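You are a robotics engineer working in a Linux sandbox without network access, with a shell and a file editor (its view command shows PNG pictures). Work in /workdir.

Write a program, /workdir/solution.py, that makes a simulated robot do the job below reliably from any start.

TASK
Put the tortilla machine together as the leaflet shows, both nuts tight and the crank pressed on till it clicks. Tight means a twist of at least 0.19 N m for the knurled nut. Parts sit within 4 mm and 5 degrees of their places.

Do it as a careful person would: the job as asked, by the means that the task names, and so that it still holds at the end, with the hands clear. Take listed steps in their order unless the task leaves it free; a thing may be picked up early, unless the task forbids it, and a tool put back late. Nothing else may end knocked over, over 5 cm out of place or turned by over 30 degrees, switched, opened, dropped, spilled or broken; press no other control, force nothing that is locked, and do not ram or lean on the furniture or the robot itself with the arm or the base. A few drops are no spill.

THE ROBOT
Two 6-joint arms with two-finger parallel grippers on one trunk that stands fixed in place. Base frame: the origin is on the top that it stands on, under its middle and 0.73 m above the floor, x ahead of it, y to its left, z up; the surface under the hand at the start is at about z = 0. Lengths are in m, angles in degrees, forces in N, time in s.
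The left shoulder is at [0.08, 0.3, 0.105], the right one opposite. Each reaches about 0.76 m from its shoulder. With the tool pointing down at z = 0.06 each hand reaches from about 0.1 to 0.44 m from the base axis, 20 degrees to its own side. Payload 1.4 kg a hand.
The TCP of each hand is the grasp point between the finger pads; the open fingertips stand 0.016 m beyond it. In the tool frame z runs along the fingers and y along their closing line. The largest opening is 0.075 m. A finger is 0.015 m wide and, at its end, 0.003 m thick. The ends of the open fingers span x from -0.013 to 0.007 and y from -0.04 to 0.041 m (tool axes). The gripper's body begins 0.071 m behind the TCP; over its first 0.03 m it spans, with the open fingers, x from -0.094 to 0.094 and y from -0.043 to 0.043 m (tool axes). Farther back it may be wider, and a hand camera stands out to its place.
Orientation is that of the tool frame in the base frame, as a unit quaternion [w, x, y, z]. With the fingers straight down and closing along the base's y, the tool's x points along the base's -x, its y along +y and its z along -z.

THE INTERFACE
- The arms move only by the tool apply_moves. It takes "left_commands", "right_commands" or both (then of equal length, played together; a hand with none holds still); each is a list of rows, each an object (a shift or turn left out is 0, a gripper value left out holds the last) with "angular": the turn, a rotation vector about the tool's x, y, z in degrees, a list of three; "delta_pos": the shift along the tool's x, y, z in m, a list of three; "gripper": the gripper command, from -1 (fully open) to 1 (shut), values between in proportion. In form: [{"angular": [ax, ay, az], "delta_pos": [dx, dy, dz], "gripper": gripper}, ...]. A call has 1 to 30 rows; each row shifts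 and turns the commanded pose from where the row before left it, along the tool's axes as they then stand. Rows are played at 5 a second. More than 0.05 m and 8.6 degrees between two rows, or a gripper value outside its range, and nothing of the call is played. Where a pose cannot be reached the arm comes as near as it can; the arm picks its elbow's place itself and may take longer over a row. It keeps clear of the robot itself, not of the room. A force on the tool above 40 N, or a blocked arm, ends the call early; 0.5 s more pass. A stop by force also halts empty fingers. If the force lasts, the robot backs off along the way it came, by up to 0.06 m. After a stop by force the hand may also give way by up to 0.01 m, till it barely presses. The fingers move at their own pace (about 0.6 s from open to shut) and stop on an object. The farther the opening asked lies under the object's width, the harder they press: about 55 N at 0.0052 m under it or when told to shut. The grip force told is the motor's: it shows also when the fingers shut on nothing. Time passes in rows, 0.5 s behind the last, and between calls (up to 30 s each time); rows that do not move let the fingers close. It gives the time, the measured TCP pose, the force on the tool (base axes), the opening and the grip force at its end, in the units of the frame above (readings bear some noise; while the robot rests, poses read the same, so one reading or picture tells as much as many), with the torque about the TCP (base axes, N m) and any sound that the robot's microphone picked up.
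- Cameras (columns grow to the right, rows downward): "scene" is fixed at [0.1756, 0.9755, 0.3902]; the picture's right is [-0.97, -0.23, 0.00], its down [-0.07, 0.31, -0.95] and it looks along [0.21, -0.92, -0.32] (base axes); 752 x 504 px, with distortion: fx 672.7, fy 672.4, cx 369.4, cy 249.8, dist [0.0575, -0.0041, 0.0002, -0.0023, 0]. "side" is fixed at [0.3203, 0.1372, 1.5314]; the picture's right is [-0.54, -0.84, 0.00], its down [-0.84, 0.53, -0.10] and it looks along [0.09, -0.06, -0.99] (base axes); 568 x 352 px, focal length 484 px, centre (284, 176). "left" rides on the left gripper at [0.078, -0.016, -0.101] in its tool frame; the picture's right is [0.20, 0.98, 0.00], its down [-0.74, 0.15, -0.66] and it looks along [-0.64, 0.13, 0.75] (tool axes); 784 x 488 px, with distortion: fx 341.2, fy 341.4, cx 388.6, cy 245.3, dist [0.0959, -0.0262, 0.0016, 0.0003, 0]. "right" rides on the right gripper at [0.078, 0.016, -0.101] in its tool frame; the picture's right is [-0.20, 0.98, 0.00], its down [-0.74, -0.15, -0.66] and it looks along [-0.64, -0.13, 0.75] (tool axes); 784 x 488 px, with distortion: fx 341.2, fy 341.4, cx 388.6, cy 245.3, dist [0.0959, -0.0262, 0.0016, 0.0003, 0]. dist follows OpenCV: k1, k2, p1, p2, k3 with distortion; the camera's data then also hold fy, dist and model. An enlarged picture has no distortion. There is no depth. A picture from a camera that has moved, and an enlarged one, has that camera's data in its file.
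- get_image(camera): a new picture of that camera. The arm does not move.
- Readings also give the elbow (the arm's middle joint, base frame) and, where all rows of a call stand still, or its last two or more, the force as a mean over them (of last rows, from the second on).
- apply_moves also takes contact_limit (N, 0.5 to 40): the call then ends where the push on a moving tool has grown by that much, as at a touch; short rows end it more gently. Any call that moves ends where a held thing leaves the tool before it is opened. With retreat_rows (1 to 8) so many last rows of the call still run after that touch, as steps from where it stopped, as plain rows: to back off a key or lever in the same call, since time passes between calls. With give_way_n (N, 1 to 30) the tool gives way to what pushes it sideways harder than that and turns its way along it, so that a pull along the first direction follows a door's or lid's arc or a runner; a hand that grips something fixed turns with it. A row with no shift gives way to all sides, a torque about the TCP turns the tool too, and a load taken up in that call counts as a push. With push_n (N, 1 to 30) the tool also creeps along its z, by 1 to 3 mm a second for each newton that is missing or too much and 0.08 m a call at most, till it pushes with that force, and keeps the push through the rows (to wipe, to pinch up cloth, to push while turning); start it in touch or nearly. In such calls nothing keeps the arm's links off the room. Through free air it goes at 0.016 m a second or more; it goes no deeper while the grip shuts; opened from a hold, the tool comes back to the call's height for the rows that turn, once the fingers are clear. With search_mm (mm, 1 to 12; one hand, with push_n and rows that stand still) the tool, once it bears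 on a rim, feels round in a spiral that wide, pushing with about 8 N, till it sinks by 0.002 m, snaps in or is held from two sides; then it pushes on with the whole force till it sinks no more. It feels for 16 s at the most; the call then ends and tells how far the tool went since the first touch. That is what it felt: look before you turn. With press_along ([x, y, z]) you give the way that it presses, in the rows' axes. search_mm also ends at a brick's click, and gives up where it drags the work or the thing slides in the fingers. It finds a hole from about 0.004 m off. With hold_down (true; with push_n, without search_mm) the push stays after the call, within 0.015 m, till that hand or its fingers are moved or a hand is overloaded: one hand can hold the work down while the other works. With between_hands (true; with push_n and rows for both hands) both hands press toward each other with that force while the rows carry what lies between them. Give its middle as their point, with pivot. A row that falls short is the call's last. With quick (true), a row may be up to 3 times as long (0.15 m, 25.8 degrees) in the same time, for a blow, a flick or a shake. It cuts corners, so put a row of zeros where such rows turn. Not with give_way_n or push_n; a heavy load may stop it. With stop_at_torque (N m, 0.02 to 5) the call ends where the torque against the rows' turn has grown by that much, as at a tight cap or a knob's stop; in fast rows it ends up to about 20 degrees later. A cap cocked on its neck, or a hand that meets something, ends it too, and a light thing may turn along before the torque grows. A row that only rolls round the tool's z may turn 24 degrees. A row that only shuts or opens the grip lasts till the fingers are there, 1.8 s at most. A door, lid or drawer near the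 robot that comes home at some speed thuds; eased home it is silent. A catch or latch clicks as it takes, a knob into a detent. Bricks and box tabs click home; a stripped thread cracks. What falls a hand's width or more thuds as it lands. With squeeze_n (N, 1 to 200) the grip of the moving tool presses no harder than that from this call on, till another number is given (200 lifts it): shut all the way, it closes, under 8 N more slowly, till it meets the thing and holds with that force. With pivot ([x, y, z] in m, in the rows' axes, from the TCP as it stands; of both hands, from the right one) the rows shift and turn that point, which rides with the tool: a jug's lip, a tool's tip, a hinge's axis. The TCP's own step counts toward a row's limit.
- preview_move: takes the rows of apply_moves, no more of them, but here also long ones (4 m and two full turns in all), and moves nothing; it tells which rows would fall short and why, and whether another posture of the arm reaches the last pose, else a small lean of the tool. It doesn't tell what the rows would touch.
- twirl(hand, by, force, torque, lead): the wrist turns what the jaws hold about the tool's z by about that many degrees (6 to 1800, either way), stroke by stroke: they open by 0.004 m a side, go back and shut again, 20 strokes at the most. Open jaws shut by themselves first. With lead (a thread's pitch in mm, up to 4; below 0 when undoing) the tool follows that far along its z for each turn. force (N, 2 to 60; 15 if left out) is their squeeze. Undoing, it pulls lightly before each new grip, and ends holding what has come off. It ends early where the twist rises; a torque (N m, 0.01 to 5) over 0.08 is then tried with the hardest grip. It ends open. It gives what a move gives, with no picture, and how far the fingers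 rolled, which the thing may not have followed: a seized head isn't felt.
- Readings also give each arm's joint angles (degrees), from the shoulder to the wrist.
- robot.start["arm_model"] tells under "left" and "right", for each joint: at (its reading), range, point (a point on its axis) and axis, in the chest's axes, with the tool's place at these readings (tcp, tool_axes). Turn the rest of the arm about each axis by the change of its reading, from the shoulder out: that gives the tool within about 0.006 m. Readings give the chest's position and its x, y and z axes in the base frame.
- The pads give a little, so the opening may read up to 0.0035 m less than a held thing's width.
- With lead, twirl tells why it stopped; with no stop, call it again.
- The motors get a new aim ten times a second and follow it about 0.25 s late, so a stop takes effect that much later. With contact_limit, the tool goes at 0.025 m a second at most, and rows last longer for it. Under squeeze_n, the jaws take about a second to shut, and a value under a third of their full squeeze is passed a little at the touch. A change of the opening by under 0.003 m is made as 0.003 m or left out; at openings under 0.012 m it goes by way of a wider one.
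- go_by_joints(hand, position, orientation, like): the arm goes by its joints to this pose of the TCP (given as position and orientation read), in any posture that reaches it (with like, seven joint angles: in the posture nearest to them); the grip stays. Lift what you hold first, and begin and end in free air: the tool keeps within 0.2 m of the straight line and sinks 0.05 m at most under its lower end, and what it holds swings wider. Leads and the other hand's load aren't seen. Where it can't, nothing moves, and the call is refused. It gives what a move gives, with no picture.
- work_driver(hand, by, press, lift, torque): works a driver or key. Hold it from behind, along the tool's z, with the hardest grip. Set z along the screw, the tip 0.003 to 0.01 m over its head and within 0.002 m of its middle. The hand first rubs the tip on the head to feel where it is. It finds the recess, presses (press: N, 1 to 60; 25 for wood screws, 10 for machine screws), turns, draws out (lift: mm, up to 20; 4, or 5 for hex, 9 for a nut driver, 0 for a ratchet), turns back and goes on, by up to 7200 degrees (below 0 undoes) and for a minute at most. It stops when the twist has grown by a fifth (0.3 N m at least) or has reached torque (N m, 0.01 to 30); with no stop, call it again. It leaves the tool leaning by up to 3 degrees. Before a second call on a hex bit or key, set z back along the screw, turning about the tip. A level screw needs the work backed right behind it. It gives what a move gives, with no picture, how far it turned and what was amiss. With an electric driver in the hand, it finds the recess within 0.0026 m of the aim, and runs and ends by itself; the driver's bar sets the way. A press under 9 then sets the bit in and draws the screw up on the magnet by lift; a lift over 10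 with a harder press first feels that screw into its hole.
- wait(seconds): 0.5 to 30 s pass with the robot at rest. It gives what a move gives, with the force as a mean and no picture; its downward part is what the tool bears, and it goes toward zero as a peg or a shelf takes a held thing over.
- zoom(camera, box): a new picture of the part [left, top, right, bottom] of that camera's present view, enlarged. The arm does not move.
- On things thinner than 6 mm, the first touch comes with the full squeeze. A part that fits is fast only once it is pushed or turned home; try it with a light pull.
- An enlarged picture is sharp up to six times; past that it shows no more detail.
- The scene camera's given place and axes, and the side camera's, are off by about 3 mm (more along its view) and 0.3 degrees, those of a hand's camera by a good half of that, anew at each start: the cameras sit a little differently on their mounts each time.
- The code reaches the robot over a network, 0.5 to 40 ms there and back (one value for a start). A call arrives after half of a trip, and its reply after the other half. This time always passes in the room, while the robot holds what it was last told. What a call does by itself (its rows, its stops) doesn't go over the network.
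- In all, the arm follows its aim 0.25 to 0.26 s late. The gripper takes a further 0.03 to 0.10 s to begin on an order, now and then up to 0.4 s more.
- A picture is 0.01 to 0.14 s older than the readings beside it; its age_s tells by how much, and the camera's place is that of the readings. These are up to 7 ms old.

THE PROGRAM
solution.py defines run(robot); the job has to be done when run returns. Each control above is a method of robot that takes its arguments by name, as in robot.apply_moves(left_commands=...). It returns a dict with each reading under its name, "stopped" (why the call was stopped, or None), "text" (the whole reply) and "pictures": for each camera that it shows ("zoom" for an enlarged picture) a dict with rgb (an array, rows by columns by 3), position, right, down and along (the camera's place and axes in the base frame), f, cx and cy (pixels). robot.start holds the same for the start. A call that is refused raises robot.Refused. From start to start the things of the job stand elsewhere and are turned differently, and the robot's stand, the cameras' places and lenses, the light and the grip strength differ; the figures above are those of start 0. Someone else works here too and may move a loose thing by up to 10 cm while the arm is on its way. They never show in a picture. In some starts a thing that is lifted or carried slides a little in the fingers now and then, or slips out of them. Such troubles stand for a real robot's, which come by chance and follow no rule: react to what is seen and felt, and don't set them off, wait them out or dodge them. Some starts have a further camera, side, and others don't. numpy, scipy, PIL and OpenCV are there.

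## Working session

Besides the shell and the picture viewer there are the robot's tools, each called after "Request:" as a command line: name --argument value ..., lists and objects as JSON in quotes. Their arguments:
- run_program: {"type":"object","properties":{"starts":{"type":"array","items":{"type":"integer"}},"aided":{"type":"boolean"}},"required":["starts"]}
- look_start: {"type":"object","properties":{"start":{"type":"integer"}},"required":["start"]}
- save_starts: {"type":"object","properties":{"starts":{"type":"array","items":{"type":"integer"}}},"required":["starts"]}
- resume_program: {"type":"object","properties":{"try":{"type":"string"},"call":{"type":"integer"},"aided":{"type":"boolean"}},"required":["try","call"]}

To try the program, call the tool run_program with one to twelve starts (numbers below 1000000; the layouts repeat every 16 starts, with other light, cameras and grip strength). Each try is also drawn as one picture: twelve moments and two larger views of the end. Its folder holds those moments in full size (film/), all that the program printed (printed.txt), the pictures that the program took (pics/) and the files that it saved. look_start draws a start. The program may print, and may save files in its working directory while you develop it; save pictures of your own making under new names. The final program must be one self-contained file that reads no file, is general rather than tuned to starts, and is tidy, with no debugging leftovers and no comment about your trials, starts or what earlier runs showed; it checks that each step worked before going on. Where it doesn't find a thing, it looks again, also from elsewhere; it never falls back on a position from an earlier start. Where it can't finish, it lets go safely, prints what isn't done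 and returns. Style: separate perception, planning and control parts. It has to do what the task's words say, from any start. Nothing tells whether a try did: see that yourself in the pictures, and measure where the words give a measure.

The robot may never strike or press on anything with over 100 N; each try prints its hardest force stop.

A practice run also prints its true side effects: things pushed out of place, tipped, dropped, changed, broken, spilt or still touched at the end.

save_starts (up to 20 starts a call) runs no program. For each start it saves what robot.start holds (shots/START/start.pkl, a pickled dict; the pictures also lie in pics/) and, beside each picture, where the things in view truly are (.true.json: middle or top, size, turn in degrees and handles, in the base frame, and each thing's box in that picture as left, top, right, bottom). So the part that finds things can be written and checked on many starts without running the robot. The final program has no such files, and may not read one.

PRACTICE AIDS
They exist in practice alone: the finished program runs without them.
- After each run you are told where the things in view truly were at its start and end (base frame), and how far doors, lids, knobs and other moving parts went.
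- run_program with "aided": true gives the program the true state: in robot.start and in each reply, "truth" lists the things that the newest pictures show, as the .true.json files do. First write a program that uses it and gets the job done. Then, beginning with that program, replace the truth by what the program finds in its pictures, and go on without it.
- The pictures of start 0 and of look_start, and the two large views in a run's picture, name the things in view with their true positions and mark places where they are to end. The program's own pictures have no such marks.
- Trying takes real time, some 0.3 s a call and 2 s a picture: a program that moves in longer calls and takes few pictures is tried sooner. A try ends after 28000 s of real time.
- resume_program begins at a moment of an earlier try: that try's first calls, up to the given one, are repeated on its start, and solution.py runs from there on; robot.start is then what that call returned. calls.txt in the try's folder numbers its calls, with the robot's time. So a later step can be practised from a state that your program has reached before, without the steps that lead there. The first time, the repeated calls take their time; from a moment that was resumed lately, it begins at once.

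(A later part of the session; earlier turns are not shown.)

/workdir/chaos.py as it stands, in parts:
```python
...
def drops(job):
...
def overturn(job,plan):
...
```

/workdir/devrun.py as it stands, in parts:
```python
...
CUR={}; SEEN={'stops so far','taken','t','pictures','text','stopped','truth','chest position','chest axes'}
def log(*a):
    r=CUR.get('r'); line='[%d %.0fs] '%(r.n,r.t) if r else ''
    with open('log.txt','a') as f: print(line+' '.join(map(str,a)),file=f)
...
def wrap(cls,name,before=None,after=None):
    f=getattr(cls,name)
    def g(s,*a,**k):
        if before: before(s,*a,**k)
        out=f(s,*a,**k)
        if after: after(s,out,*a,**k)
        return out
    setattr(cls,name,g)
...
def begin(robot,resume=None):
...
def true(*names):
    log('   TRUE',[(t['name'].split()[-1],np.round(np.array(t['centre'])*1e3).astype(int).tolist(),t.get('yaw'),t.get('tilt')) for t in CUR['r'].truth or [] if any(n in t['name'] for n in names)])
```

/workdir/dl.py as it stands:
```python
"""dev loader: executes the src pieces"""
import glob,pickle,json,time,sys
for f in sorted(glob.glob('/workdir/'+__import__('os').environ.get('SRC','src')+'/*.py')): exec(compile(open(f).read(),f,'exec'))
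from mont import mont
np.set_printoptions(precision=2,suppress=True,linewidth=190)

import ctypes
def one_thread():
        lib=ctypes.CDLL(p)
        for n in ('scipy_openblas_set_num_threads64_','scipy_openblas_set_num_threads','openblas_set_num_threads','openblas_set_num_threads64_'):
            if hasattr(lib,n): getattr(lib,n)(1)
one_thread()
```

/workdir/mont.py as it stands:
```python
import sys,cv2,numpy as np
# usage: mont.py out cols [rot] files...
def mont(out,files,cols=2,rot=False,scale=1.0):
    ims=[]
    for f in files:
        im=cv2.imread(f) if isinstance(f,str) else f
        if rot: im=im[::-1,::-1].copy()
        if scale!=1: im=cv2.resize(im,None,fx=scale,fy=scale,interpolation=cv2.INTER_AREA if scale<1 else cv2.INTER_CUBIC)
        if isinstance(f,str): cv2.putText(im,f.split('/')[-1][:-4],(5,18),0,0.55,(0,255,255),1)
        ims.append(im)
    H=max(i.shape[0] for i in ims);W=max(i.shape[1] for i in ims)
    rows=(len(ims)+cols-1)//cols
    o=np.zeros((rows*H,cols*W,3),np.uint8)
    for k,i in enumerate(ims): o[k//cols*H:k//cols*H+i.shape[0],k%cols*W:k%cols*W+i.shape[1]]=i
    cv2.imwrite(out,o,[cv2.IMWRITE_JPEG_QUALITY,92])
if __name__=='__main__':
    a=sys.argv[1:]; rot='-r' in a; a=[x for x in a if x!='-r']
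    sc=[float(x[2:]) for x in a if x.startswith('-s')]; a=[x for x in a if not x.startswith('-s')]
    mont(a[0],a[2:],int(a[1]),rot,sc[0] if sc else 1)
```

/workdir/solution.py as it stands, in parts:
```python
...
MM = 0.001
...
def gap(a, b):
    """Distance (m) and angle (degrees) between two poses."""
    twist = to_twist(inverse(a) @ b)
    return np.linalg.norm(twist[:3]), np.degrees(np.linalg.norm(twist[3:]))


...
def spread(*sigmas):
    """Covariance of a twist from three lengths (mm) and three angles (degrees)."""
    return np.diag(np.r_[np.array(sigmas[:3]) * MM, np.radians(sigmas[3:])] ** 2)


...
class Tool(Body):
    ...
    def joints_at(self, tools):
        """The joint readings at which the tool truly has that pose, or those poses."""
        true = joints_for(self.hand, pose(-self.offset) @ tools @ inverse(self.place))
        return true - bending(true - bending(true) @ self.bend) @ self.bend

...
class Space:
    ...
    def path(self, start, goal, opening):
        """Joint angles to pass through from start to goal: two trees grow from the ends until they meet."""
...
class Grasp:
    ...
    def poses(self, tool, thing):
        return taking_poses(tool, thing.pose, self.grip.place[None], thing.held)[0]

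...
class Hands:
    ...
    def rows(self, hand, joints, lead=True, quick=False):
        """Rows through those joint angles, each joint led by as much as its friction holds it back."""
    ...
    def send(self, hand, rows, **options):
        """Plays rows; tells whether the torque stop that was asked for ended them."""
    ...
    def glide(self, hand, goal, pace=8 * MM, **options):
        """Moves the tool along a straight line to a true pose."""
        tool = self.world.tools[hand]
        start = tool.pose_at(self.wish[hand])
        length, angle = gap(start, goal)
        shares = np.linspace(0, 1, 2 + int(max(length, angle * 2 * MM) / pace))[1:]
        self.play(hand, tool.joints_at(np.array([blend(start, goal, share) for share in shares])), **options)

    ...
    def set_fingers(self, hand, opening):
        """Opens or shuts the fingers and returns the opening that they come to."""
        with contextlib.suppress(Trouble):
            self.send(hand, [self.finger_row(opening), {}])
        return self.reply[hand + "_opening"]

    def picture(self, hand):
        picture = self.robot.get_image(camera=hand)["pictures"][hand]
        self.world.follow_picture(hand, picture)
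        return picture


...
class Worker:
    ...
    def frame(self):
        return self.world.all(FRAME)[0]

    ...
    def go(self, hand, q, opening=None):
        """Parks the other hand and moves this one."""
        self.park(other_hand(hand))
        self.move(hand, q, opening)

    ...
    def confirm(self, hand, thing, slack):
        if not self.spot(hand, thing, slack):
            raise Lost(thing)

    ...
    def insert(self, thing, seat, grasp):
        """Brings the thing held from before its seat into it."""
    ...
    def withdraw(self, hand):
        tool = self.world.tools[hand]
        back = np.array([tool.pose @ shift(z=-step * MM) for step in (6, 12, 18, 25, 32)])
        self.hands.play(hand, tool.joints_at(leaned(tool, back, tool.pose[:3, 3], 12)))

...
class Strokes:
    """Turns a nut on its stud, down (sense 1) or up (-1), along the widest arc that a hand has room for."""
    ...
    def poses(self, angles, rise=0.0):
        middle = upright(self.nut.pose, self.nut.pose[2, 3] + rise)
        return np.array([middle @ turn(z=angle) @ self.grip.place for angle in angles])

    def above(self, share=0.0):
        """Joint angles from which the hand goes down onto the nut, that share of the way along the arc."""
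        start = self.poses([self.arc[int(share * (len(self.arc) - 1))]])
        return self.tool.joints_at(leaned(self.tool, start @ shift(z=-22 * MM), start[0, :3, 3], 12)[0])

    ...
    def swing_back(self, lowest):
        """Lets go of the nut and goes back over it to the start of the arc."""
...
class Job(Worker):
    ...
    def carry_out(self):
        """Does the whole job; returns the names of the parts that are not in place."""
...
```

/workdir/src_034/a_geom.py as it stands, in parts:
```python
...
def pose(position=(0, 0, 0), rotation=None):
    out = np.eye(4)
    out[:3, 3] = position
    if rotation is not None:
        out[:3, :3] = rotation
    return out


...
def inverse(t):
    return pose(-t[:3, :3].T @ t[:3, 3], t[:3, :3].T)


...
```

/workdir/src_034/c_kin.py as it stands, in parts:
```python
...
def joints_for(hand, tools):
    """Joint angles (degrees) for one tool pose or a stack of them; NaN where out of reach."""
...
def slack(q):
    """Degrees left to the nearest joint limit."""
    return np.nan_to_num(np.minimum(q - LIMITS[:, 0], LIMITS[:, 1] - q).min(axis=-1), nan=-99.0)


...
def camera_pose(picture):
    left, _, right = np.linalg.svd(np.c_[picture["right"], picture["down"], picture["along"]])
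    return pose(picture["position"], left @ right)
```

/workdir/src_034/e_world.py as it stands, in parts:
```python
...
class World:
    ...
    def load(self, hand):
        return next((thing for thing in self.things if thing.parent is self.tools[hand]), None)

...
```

View /workdir/runs/034_start125/film.png

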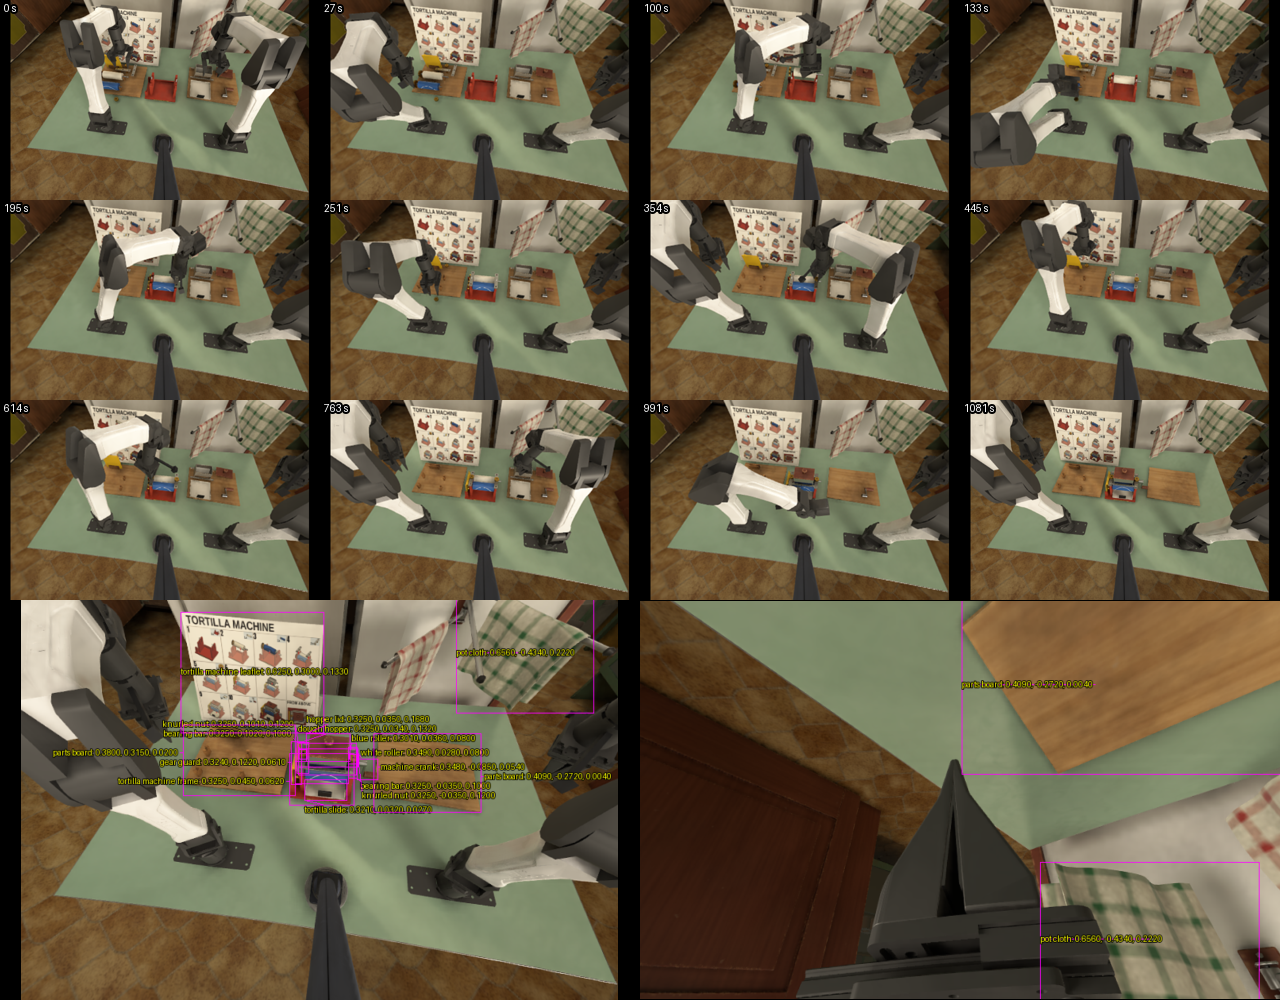

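```bash
cd /workdir && awk '$2>735 && $2<900' runs/034_start125/calls.txt | awk '{printf "%s:%s:%s ", $1,$2,substr($4,1,1)}'; echo; cat runs/034_start125/pics/$(ls runs/034_start125/pics | grep json | tail -1); echo; ls runs/034_start125/pics | grep png | tail -62 | tr '\n' ' '
```

```text
364:735.8:a 365:736.8:a 366:737.7:a 367:738.6:a 368:738.6:g 369:740.5:a 370:742.1:a 371:742.1:g 372:746.5:a 373:752.7:a 374:752.7:g 375:754.3:a 376:754.3:g 377:756.1:a 378:756.1:g 379:758.5:a 380:760.0:a 381:762.0:a 382:763.1:a 383:764.9:a 384:764.9:g 385:770.0:a 386:770.1:g 387:772.6:a 388:773.9:a 389:775.8:a 390:777.8:a 391:777.8:g 392:779.4:a 393:781.3:a 394:783.4:a 395:783.4:g 396:785.0:a 397:787.0:a 398:788.9:a 399:788.9:g 400:791.2:a 401:794.1:a 402:797.0:a 403:800.0:a 404:802.9:a 405:803.9:a 406:803.9:g 407:805.5:a 408:811.5:a 409:812.4:a 410:816.9:a 411:816.9:g 412:818.5:a 413:820.5:a 414:821.4:a 415:821.4:g 416:823.1:a 417:824.0:a 418:824.9:a 419:825.9:a 420:826.8:a 421:826.8:g 422:828.8:a 423:830.3:a 424:830.3:g 425:835.3:a 426:841.6:a 427:841.6:g 428:843.3:a 429:843.3:g 430:845.6:a 431:847.1:a 432:849.1:a 433:850.2:a 434:851.9:a 435:851.9:g 436:857.5:a 437:857.6:g 438:860.2:a 439:861.1:a 440:861.1:g 441:863.8:a 442:865.7:a 443:865.7:g 444:867.3:a 445:868.2:a 446:869.1:a 447:870.1:a 448:870.1:g 449:872.0:a 450:873.6:a 451:873.6:g 452:880.8:a 453:884.0:a 454:884.0:g 455:885.7:a 456:885.7:g 457:887.9:a 458:889.4:a 459:891.4:a 460:892.5:a 461:894.2:a 462:894.2:g 
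{"position": [0.1133, -0.175, 0.2892], "right": [-0.7524, 0.6574, 0.0408], "down": [0.4142, 0.424, 0.8054], "along": [0.5122, 0.6229, -0.5913], "f": 341.2, "cx": 388.6, "cy": 245.3, "fy": 341.4, "dist": [0.0959, -0.0262, 0.0016, 0.0003, 0], "model": "radial", "age_s": 0.032}
368_left.png 370_left.png 374_left.png 381_left.png 383_left.png 385_left.png 388_left.png 390_left.png 396_left.png 399_left.png 404_left.png 411_left.png 414_left.png 417_right.png 419_right.png 421_right.png 428_right.png 430_right.png 435_right.png 439_right.png 443_right.png 451_right.png 456_right.png 460_right.png 466_right.png 469_right.png 472_left.png 474_left.png 481_left.png 483_left.png 486_left.png 489_left.png 494_left.png 497_left.png 500_right.png 502_right.png 509_right.png 512_right.png 518_right.png 520_right.png 523_right.png 528_right.png 531_right.png 533_right.png 535_right.png 541_right.png 543_right.png 548_right.png 564_right.png 567_right.png 570_left.png 573_left.png 589_left.png 593_right.png 595_right.png 601_right.png 603_right.png 606_right.png 613_right.png 626_right.png 629_left.png 632_right.png 
```

```bash
cd /workdir && python - <<'E'
import cv2,numpy as np,json
from dl import *
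r='runs/034_start125/pics/'
ns=[421,428,430,443,451,456,460,466,469]
t=[]
st=json.load(open(r+'000_right.json')) if False else None
mount=None
for n in ns:
    im=cv2.resize(cv2.imread(r+'%d_right.png'%n),(588,366),interpolation=cv2.INTER_AREA); cv2.putText(im,str(n),(5,20),0,0.7,(0,0,255),2); t.append(im)
cv2.imwrite('v/a.jpg',np.vstack([np.hstack(t[i:i+3]) for i in (0,3,6)]),[1,88])
R=np.array([[-0.20,0.98,0],[-0.74,-0.15,-0.66],[-0.64,-0.13,0.75]]).T; u,_,v=np.linalg.svd(R); mount=pose([0.078,0.016,-0.101],u@v)
for n in [417,419,421,428,430,435,439,443,451,456,460,466,469]:
    T=camera_pose(json.load(open(r+'%d_right.json'%n)))@inverse(mount); q=joints_for('right',T)
    print(n,(T[:3,3]*1e3).round(),T[:3,2].round(2),q.round(),'slack %.1f'%slack(q))
E
```

```text
417 [ 450. -210.   99.] [ 0.03  0.37 -0.93] [ 10.  26.  77.  71.  69. -74.] slack 17.0
419 [ 447. -208.   99.] [ 0.02  0.36 -0.93] [ 11.  26.  77.  72.  70. -73.] slack 16.4
421 [ 447. -195.   72.] [ 0.02  0.36 -0.93] [ 13.  27.  82.  65.  70. -72.] slack 23.0
428 [ 447. -189.   82.] [ 0.01  0.35 -0.94] [ 13.  27.  80.  68.  70. -71.] slack 20.5
430 [291.  51. 181.] [-0.02  0.37 -0.93] [ 55.  28.  56.  78.  77. -32.] slack 9.6
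435 [289.  52. 176.] [-0.    0.38 -0.92] [ 55.  26.  60.  75.  77. -31.] slack 13.2
439 [289.  53. 175.] [-0.01  0.38 -0.93] [ 55.  27.  59.  76.  77. -31.] slack 12.4
443 [288.  51. 171.] [-0.01  0.36 -0.93] [ 55.  28.  59.  76.  77. -31.] slack 11.7
451 [289.  50. 170.] [-0.02  0.27 -0.96] [ 56.  34.  49.  84.  80. -31.] slack 3.7
456 [ 126. -140.   82.] [-0.08  0.13 -0.99] [ 66. -17. 128.  64.  83. -21.] slack 24.1
460 [ 140. -131.   66.] [-0.03 -0.03 -1.  ] [ 68.  -6. 124.  64.  89. -19.] slack 23.8
466 [ 140. -132.   52.] [-0.03 -0.04 -1.  ] [ 68.  -5. 127.  61.  89. -20.] slack 27.1
469 [ 141. -129.   83.] [-0.03 -0.03 -1.  ] [ 68.  -6. 120.  68.  89. -20.] slack 19.8
```

View /workdir/v/a.jpg

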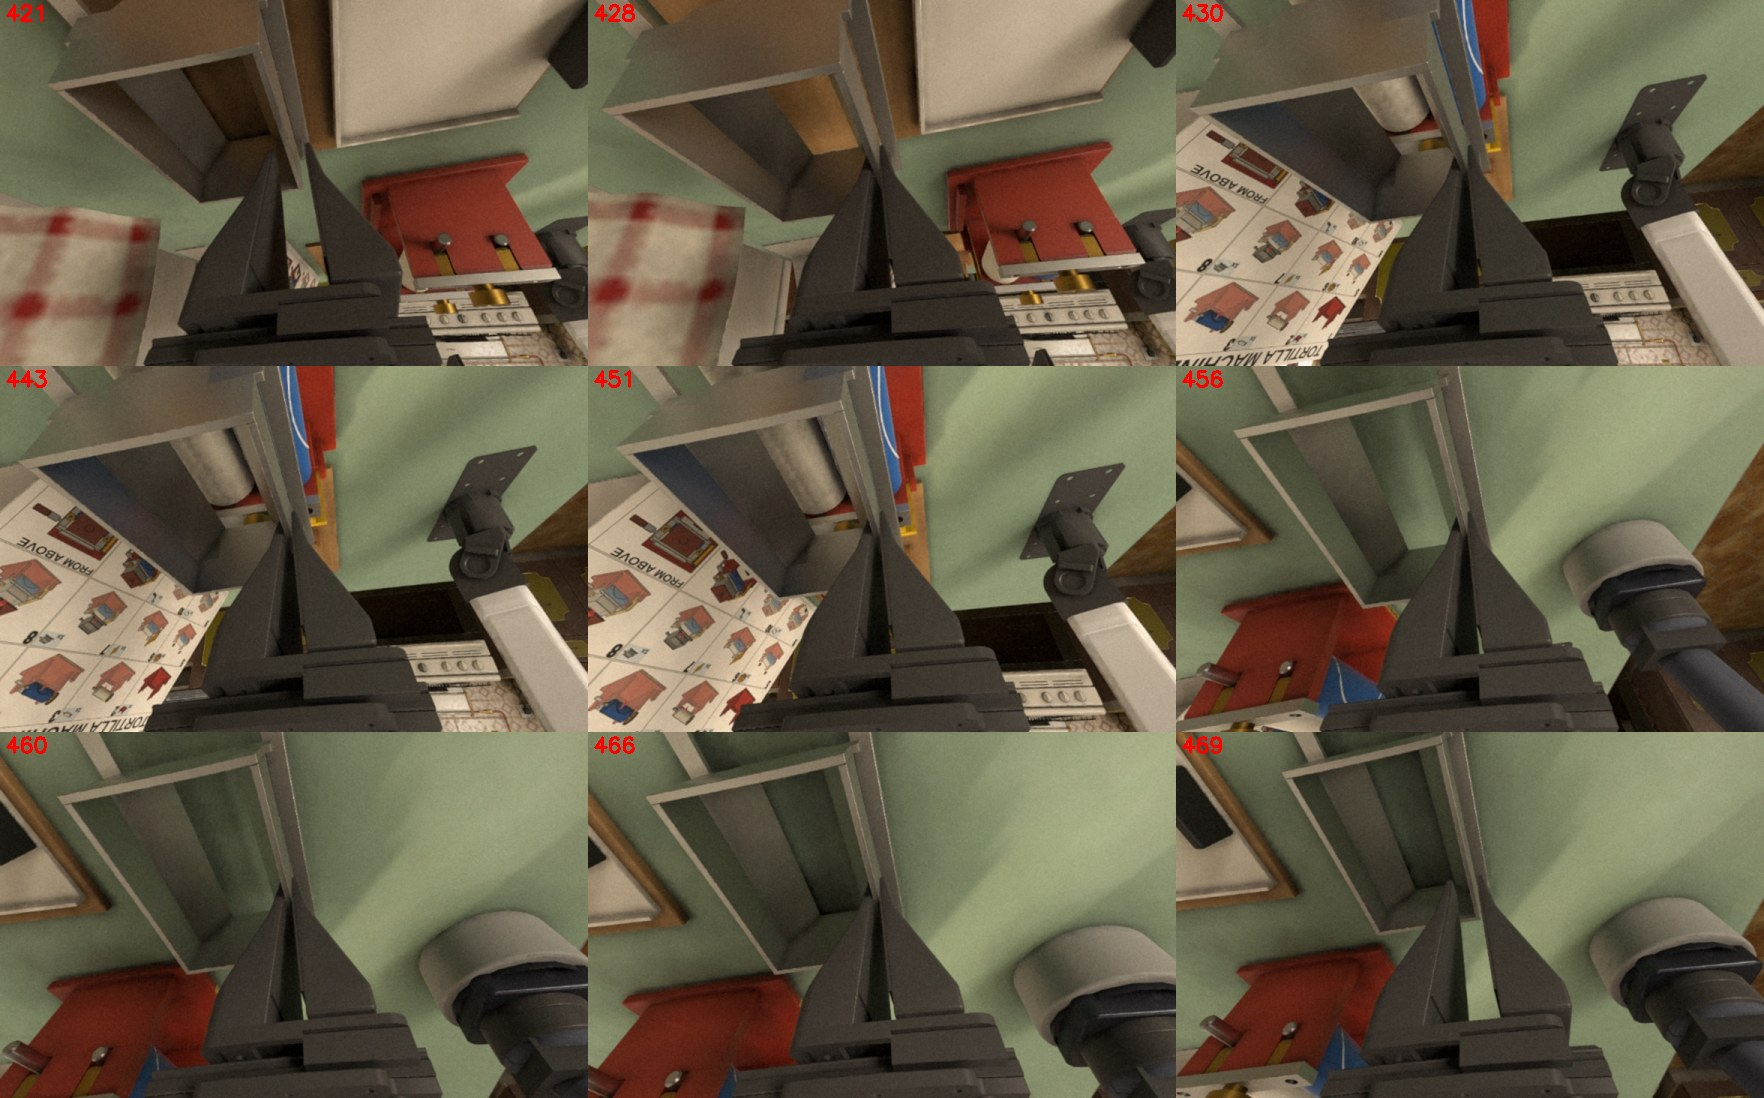

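```bash
cd /workdir && cat > probe.py <<'E'
"""practice only: after each nut is done, twist it slowly with rising torque stops and log whether it truly turns"""
from devrun import *
def nut_yaw(job,hand,seat):
    job.hands.picture(hand); p=(job.frame.pose@seat.home)[:3,3]
    ts=[t for t in CUR['r'].truth or [] if 'nut' in t['name'] and np.linalg.norm(np.array(t['centre'][:2])-p[:2])<0.02]
    return ts and (ts[0].get('yaw'),ts[0]['centre'][2])
def probe(job,out,seat):
    try:
        s=Strokes(job.hands,seat.part,1); h=job.hands
        job.go(s.hand,s.above(),s.opening); job.confirm(s.hand,seat.part,spread(1,1,2,2,2,.1))
        log('PROBE start',s.hand,nut_yaw(job,s.hand,seat))
        h.glide(s.hand,s.poses(s.arc[:1],MM)[0],5*MM)
        for torque in (0.19,0.25,0.32):
            h.set_fingers(s.hand,0.0); t0=h.reply[s.hand+'_wrist_torque']; a=s.tool.pose; y0=nut_yaw(job,s.hand,seat)
            stopped=h.send(s.hand,h.rows(s.hand,s.tool.joints_at(s.poses(s.arc[0]-1.0*np.arange(1,31)))),stop_at_torque=torque)
            log('PROBE',torque,stopped,'hand turned %.1f'%gap(a,s.tool.pose)[1],'tz',t0[2],h.reply[s.hand+'_wrist_torque'][2],'nut',y0,nut_yaw(job,s.hand,seat))
            s.swing_back(seat.home[2,3])
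        job.withdraw(s.hand)
    except Exception: log('PROBE failed',traceback.format_exc())
def install(): wrap(Job,'tighten',None,probe)
E
cat > sol_mix.py <<'E'
import sys; sys.path.insert(0,'/workdir')
from devrun import *
@guarded
def run(robot):
    job=begin(robot); CUR['limit']=1900; n=int(os.getcwd().split('start')[-1].split('_')[0])
    if n>=1600:
        import chaos; chaos.overturn(job,chaos.PLANS[n//1600-1])
    elif n>=1000:
        import chaos; chaos.drops(job)
    else:
        if 800<=n<900:
            import probe; probe.install()
        log('UNDONE',job.carry_out())
E
python -c "
import sys; sys.path.insert(0,'/workdir')
import probe; probe.install(); print('ok')" && python - <<'E'
import json,glob
f=sorted(glob.glob('/workdir/shots/0/pics/*left.true.json'))[0]; d=json.load(open(f)); d=d if isinstance(d,list) else d.get('things',d)
print([t for t in d if 'nut' in t['name']][:1])
E
cp sol_mix.py solution.py
```

```text
ok
[{'name': 'knurled nut', 'centre': [0.436, 0.292, 0.016], 'size': [0.025, 0.025, 0.015], 'yaw': 30.0, 'tilt': 0, 'foot_top_z': [0.008, 0.023], 'box': [352, 165, 391, 207]}]
```

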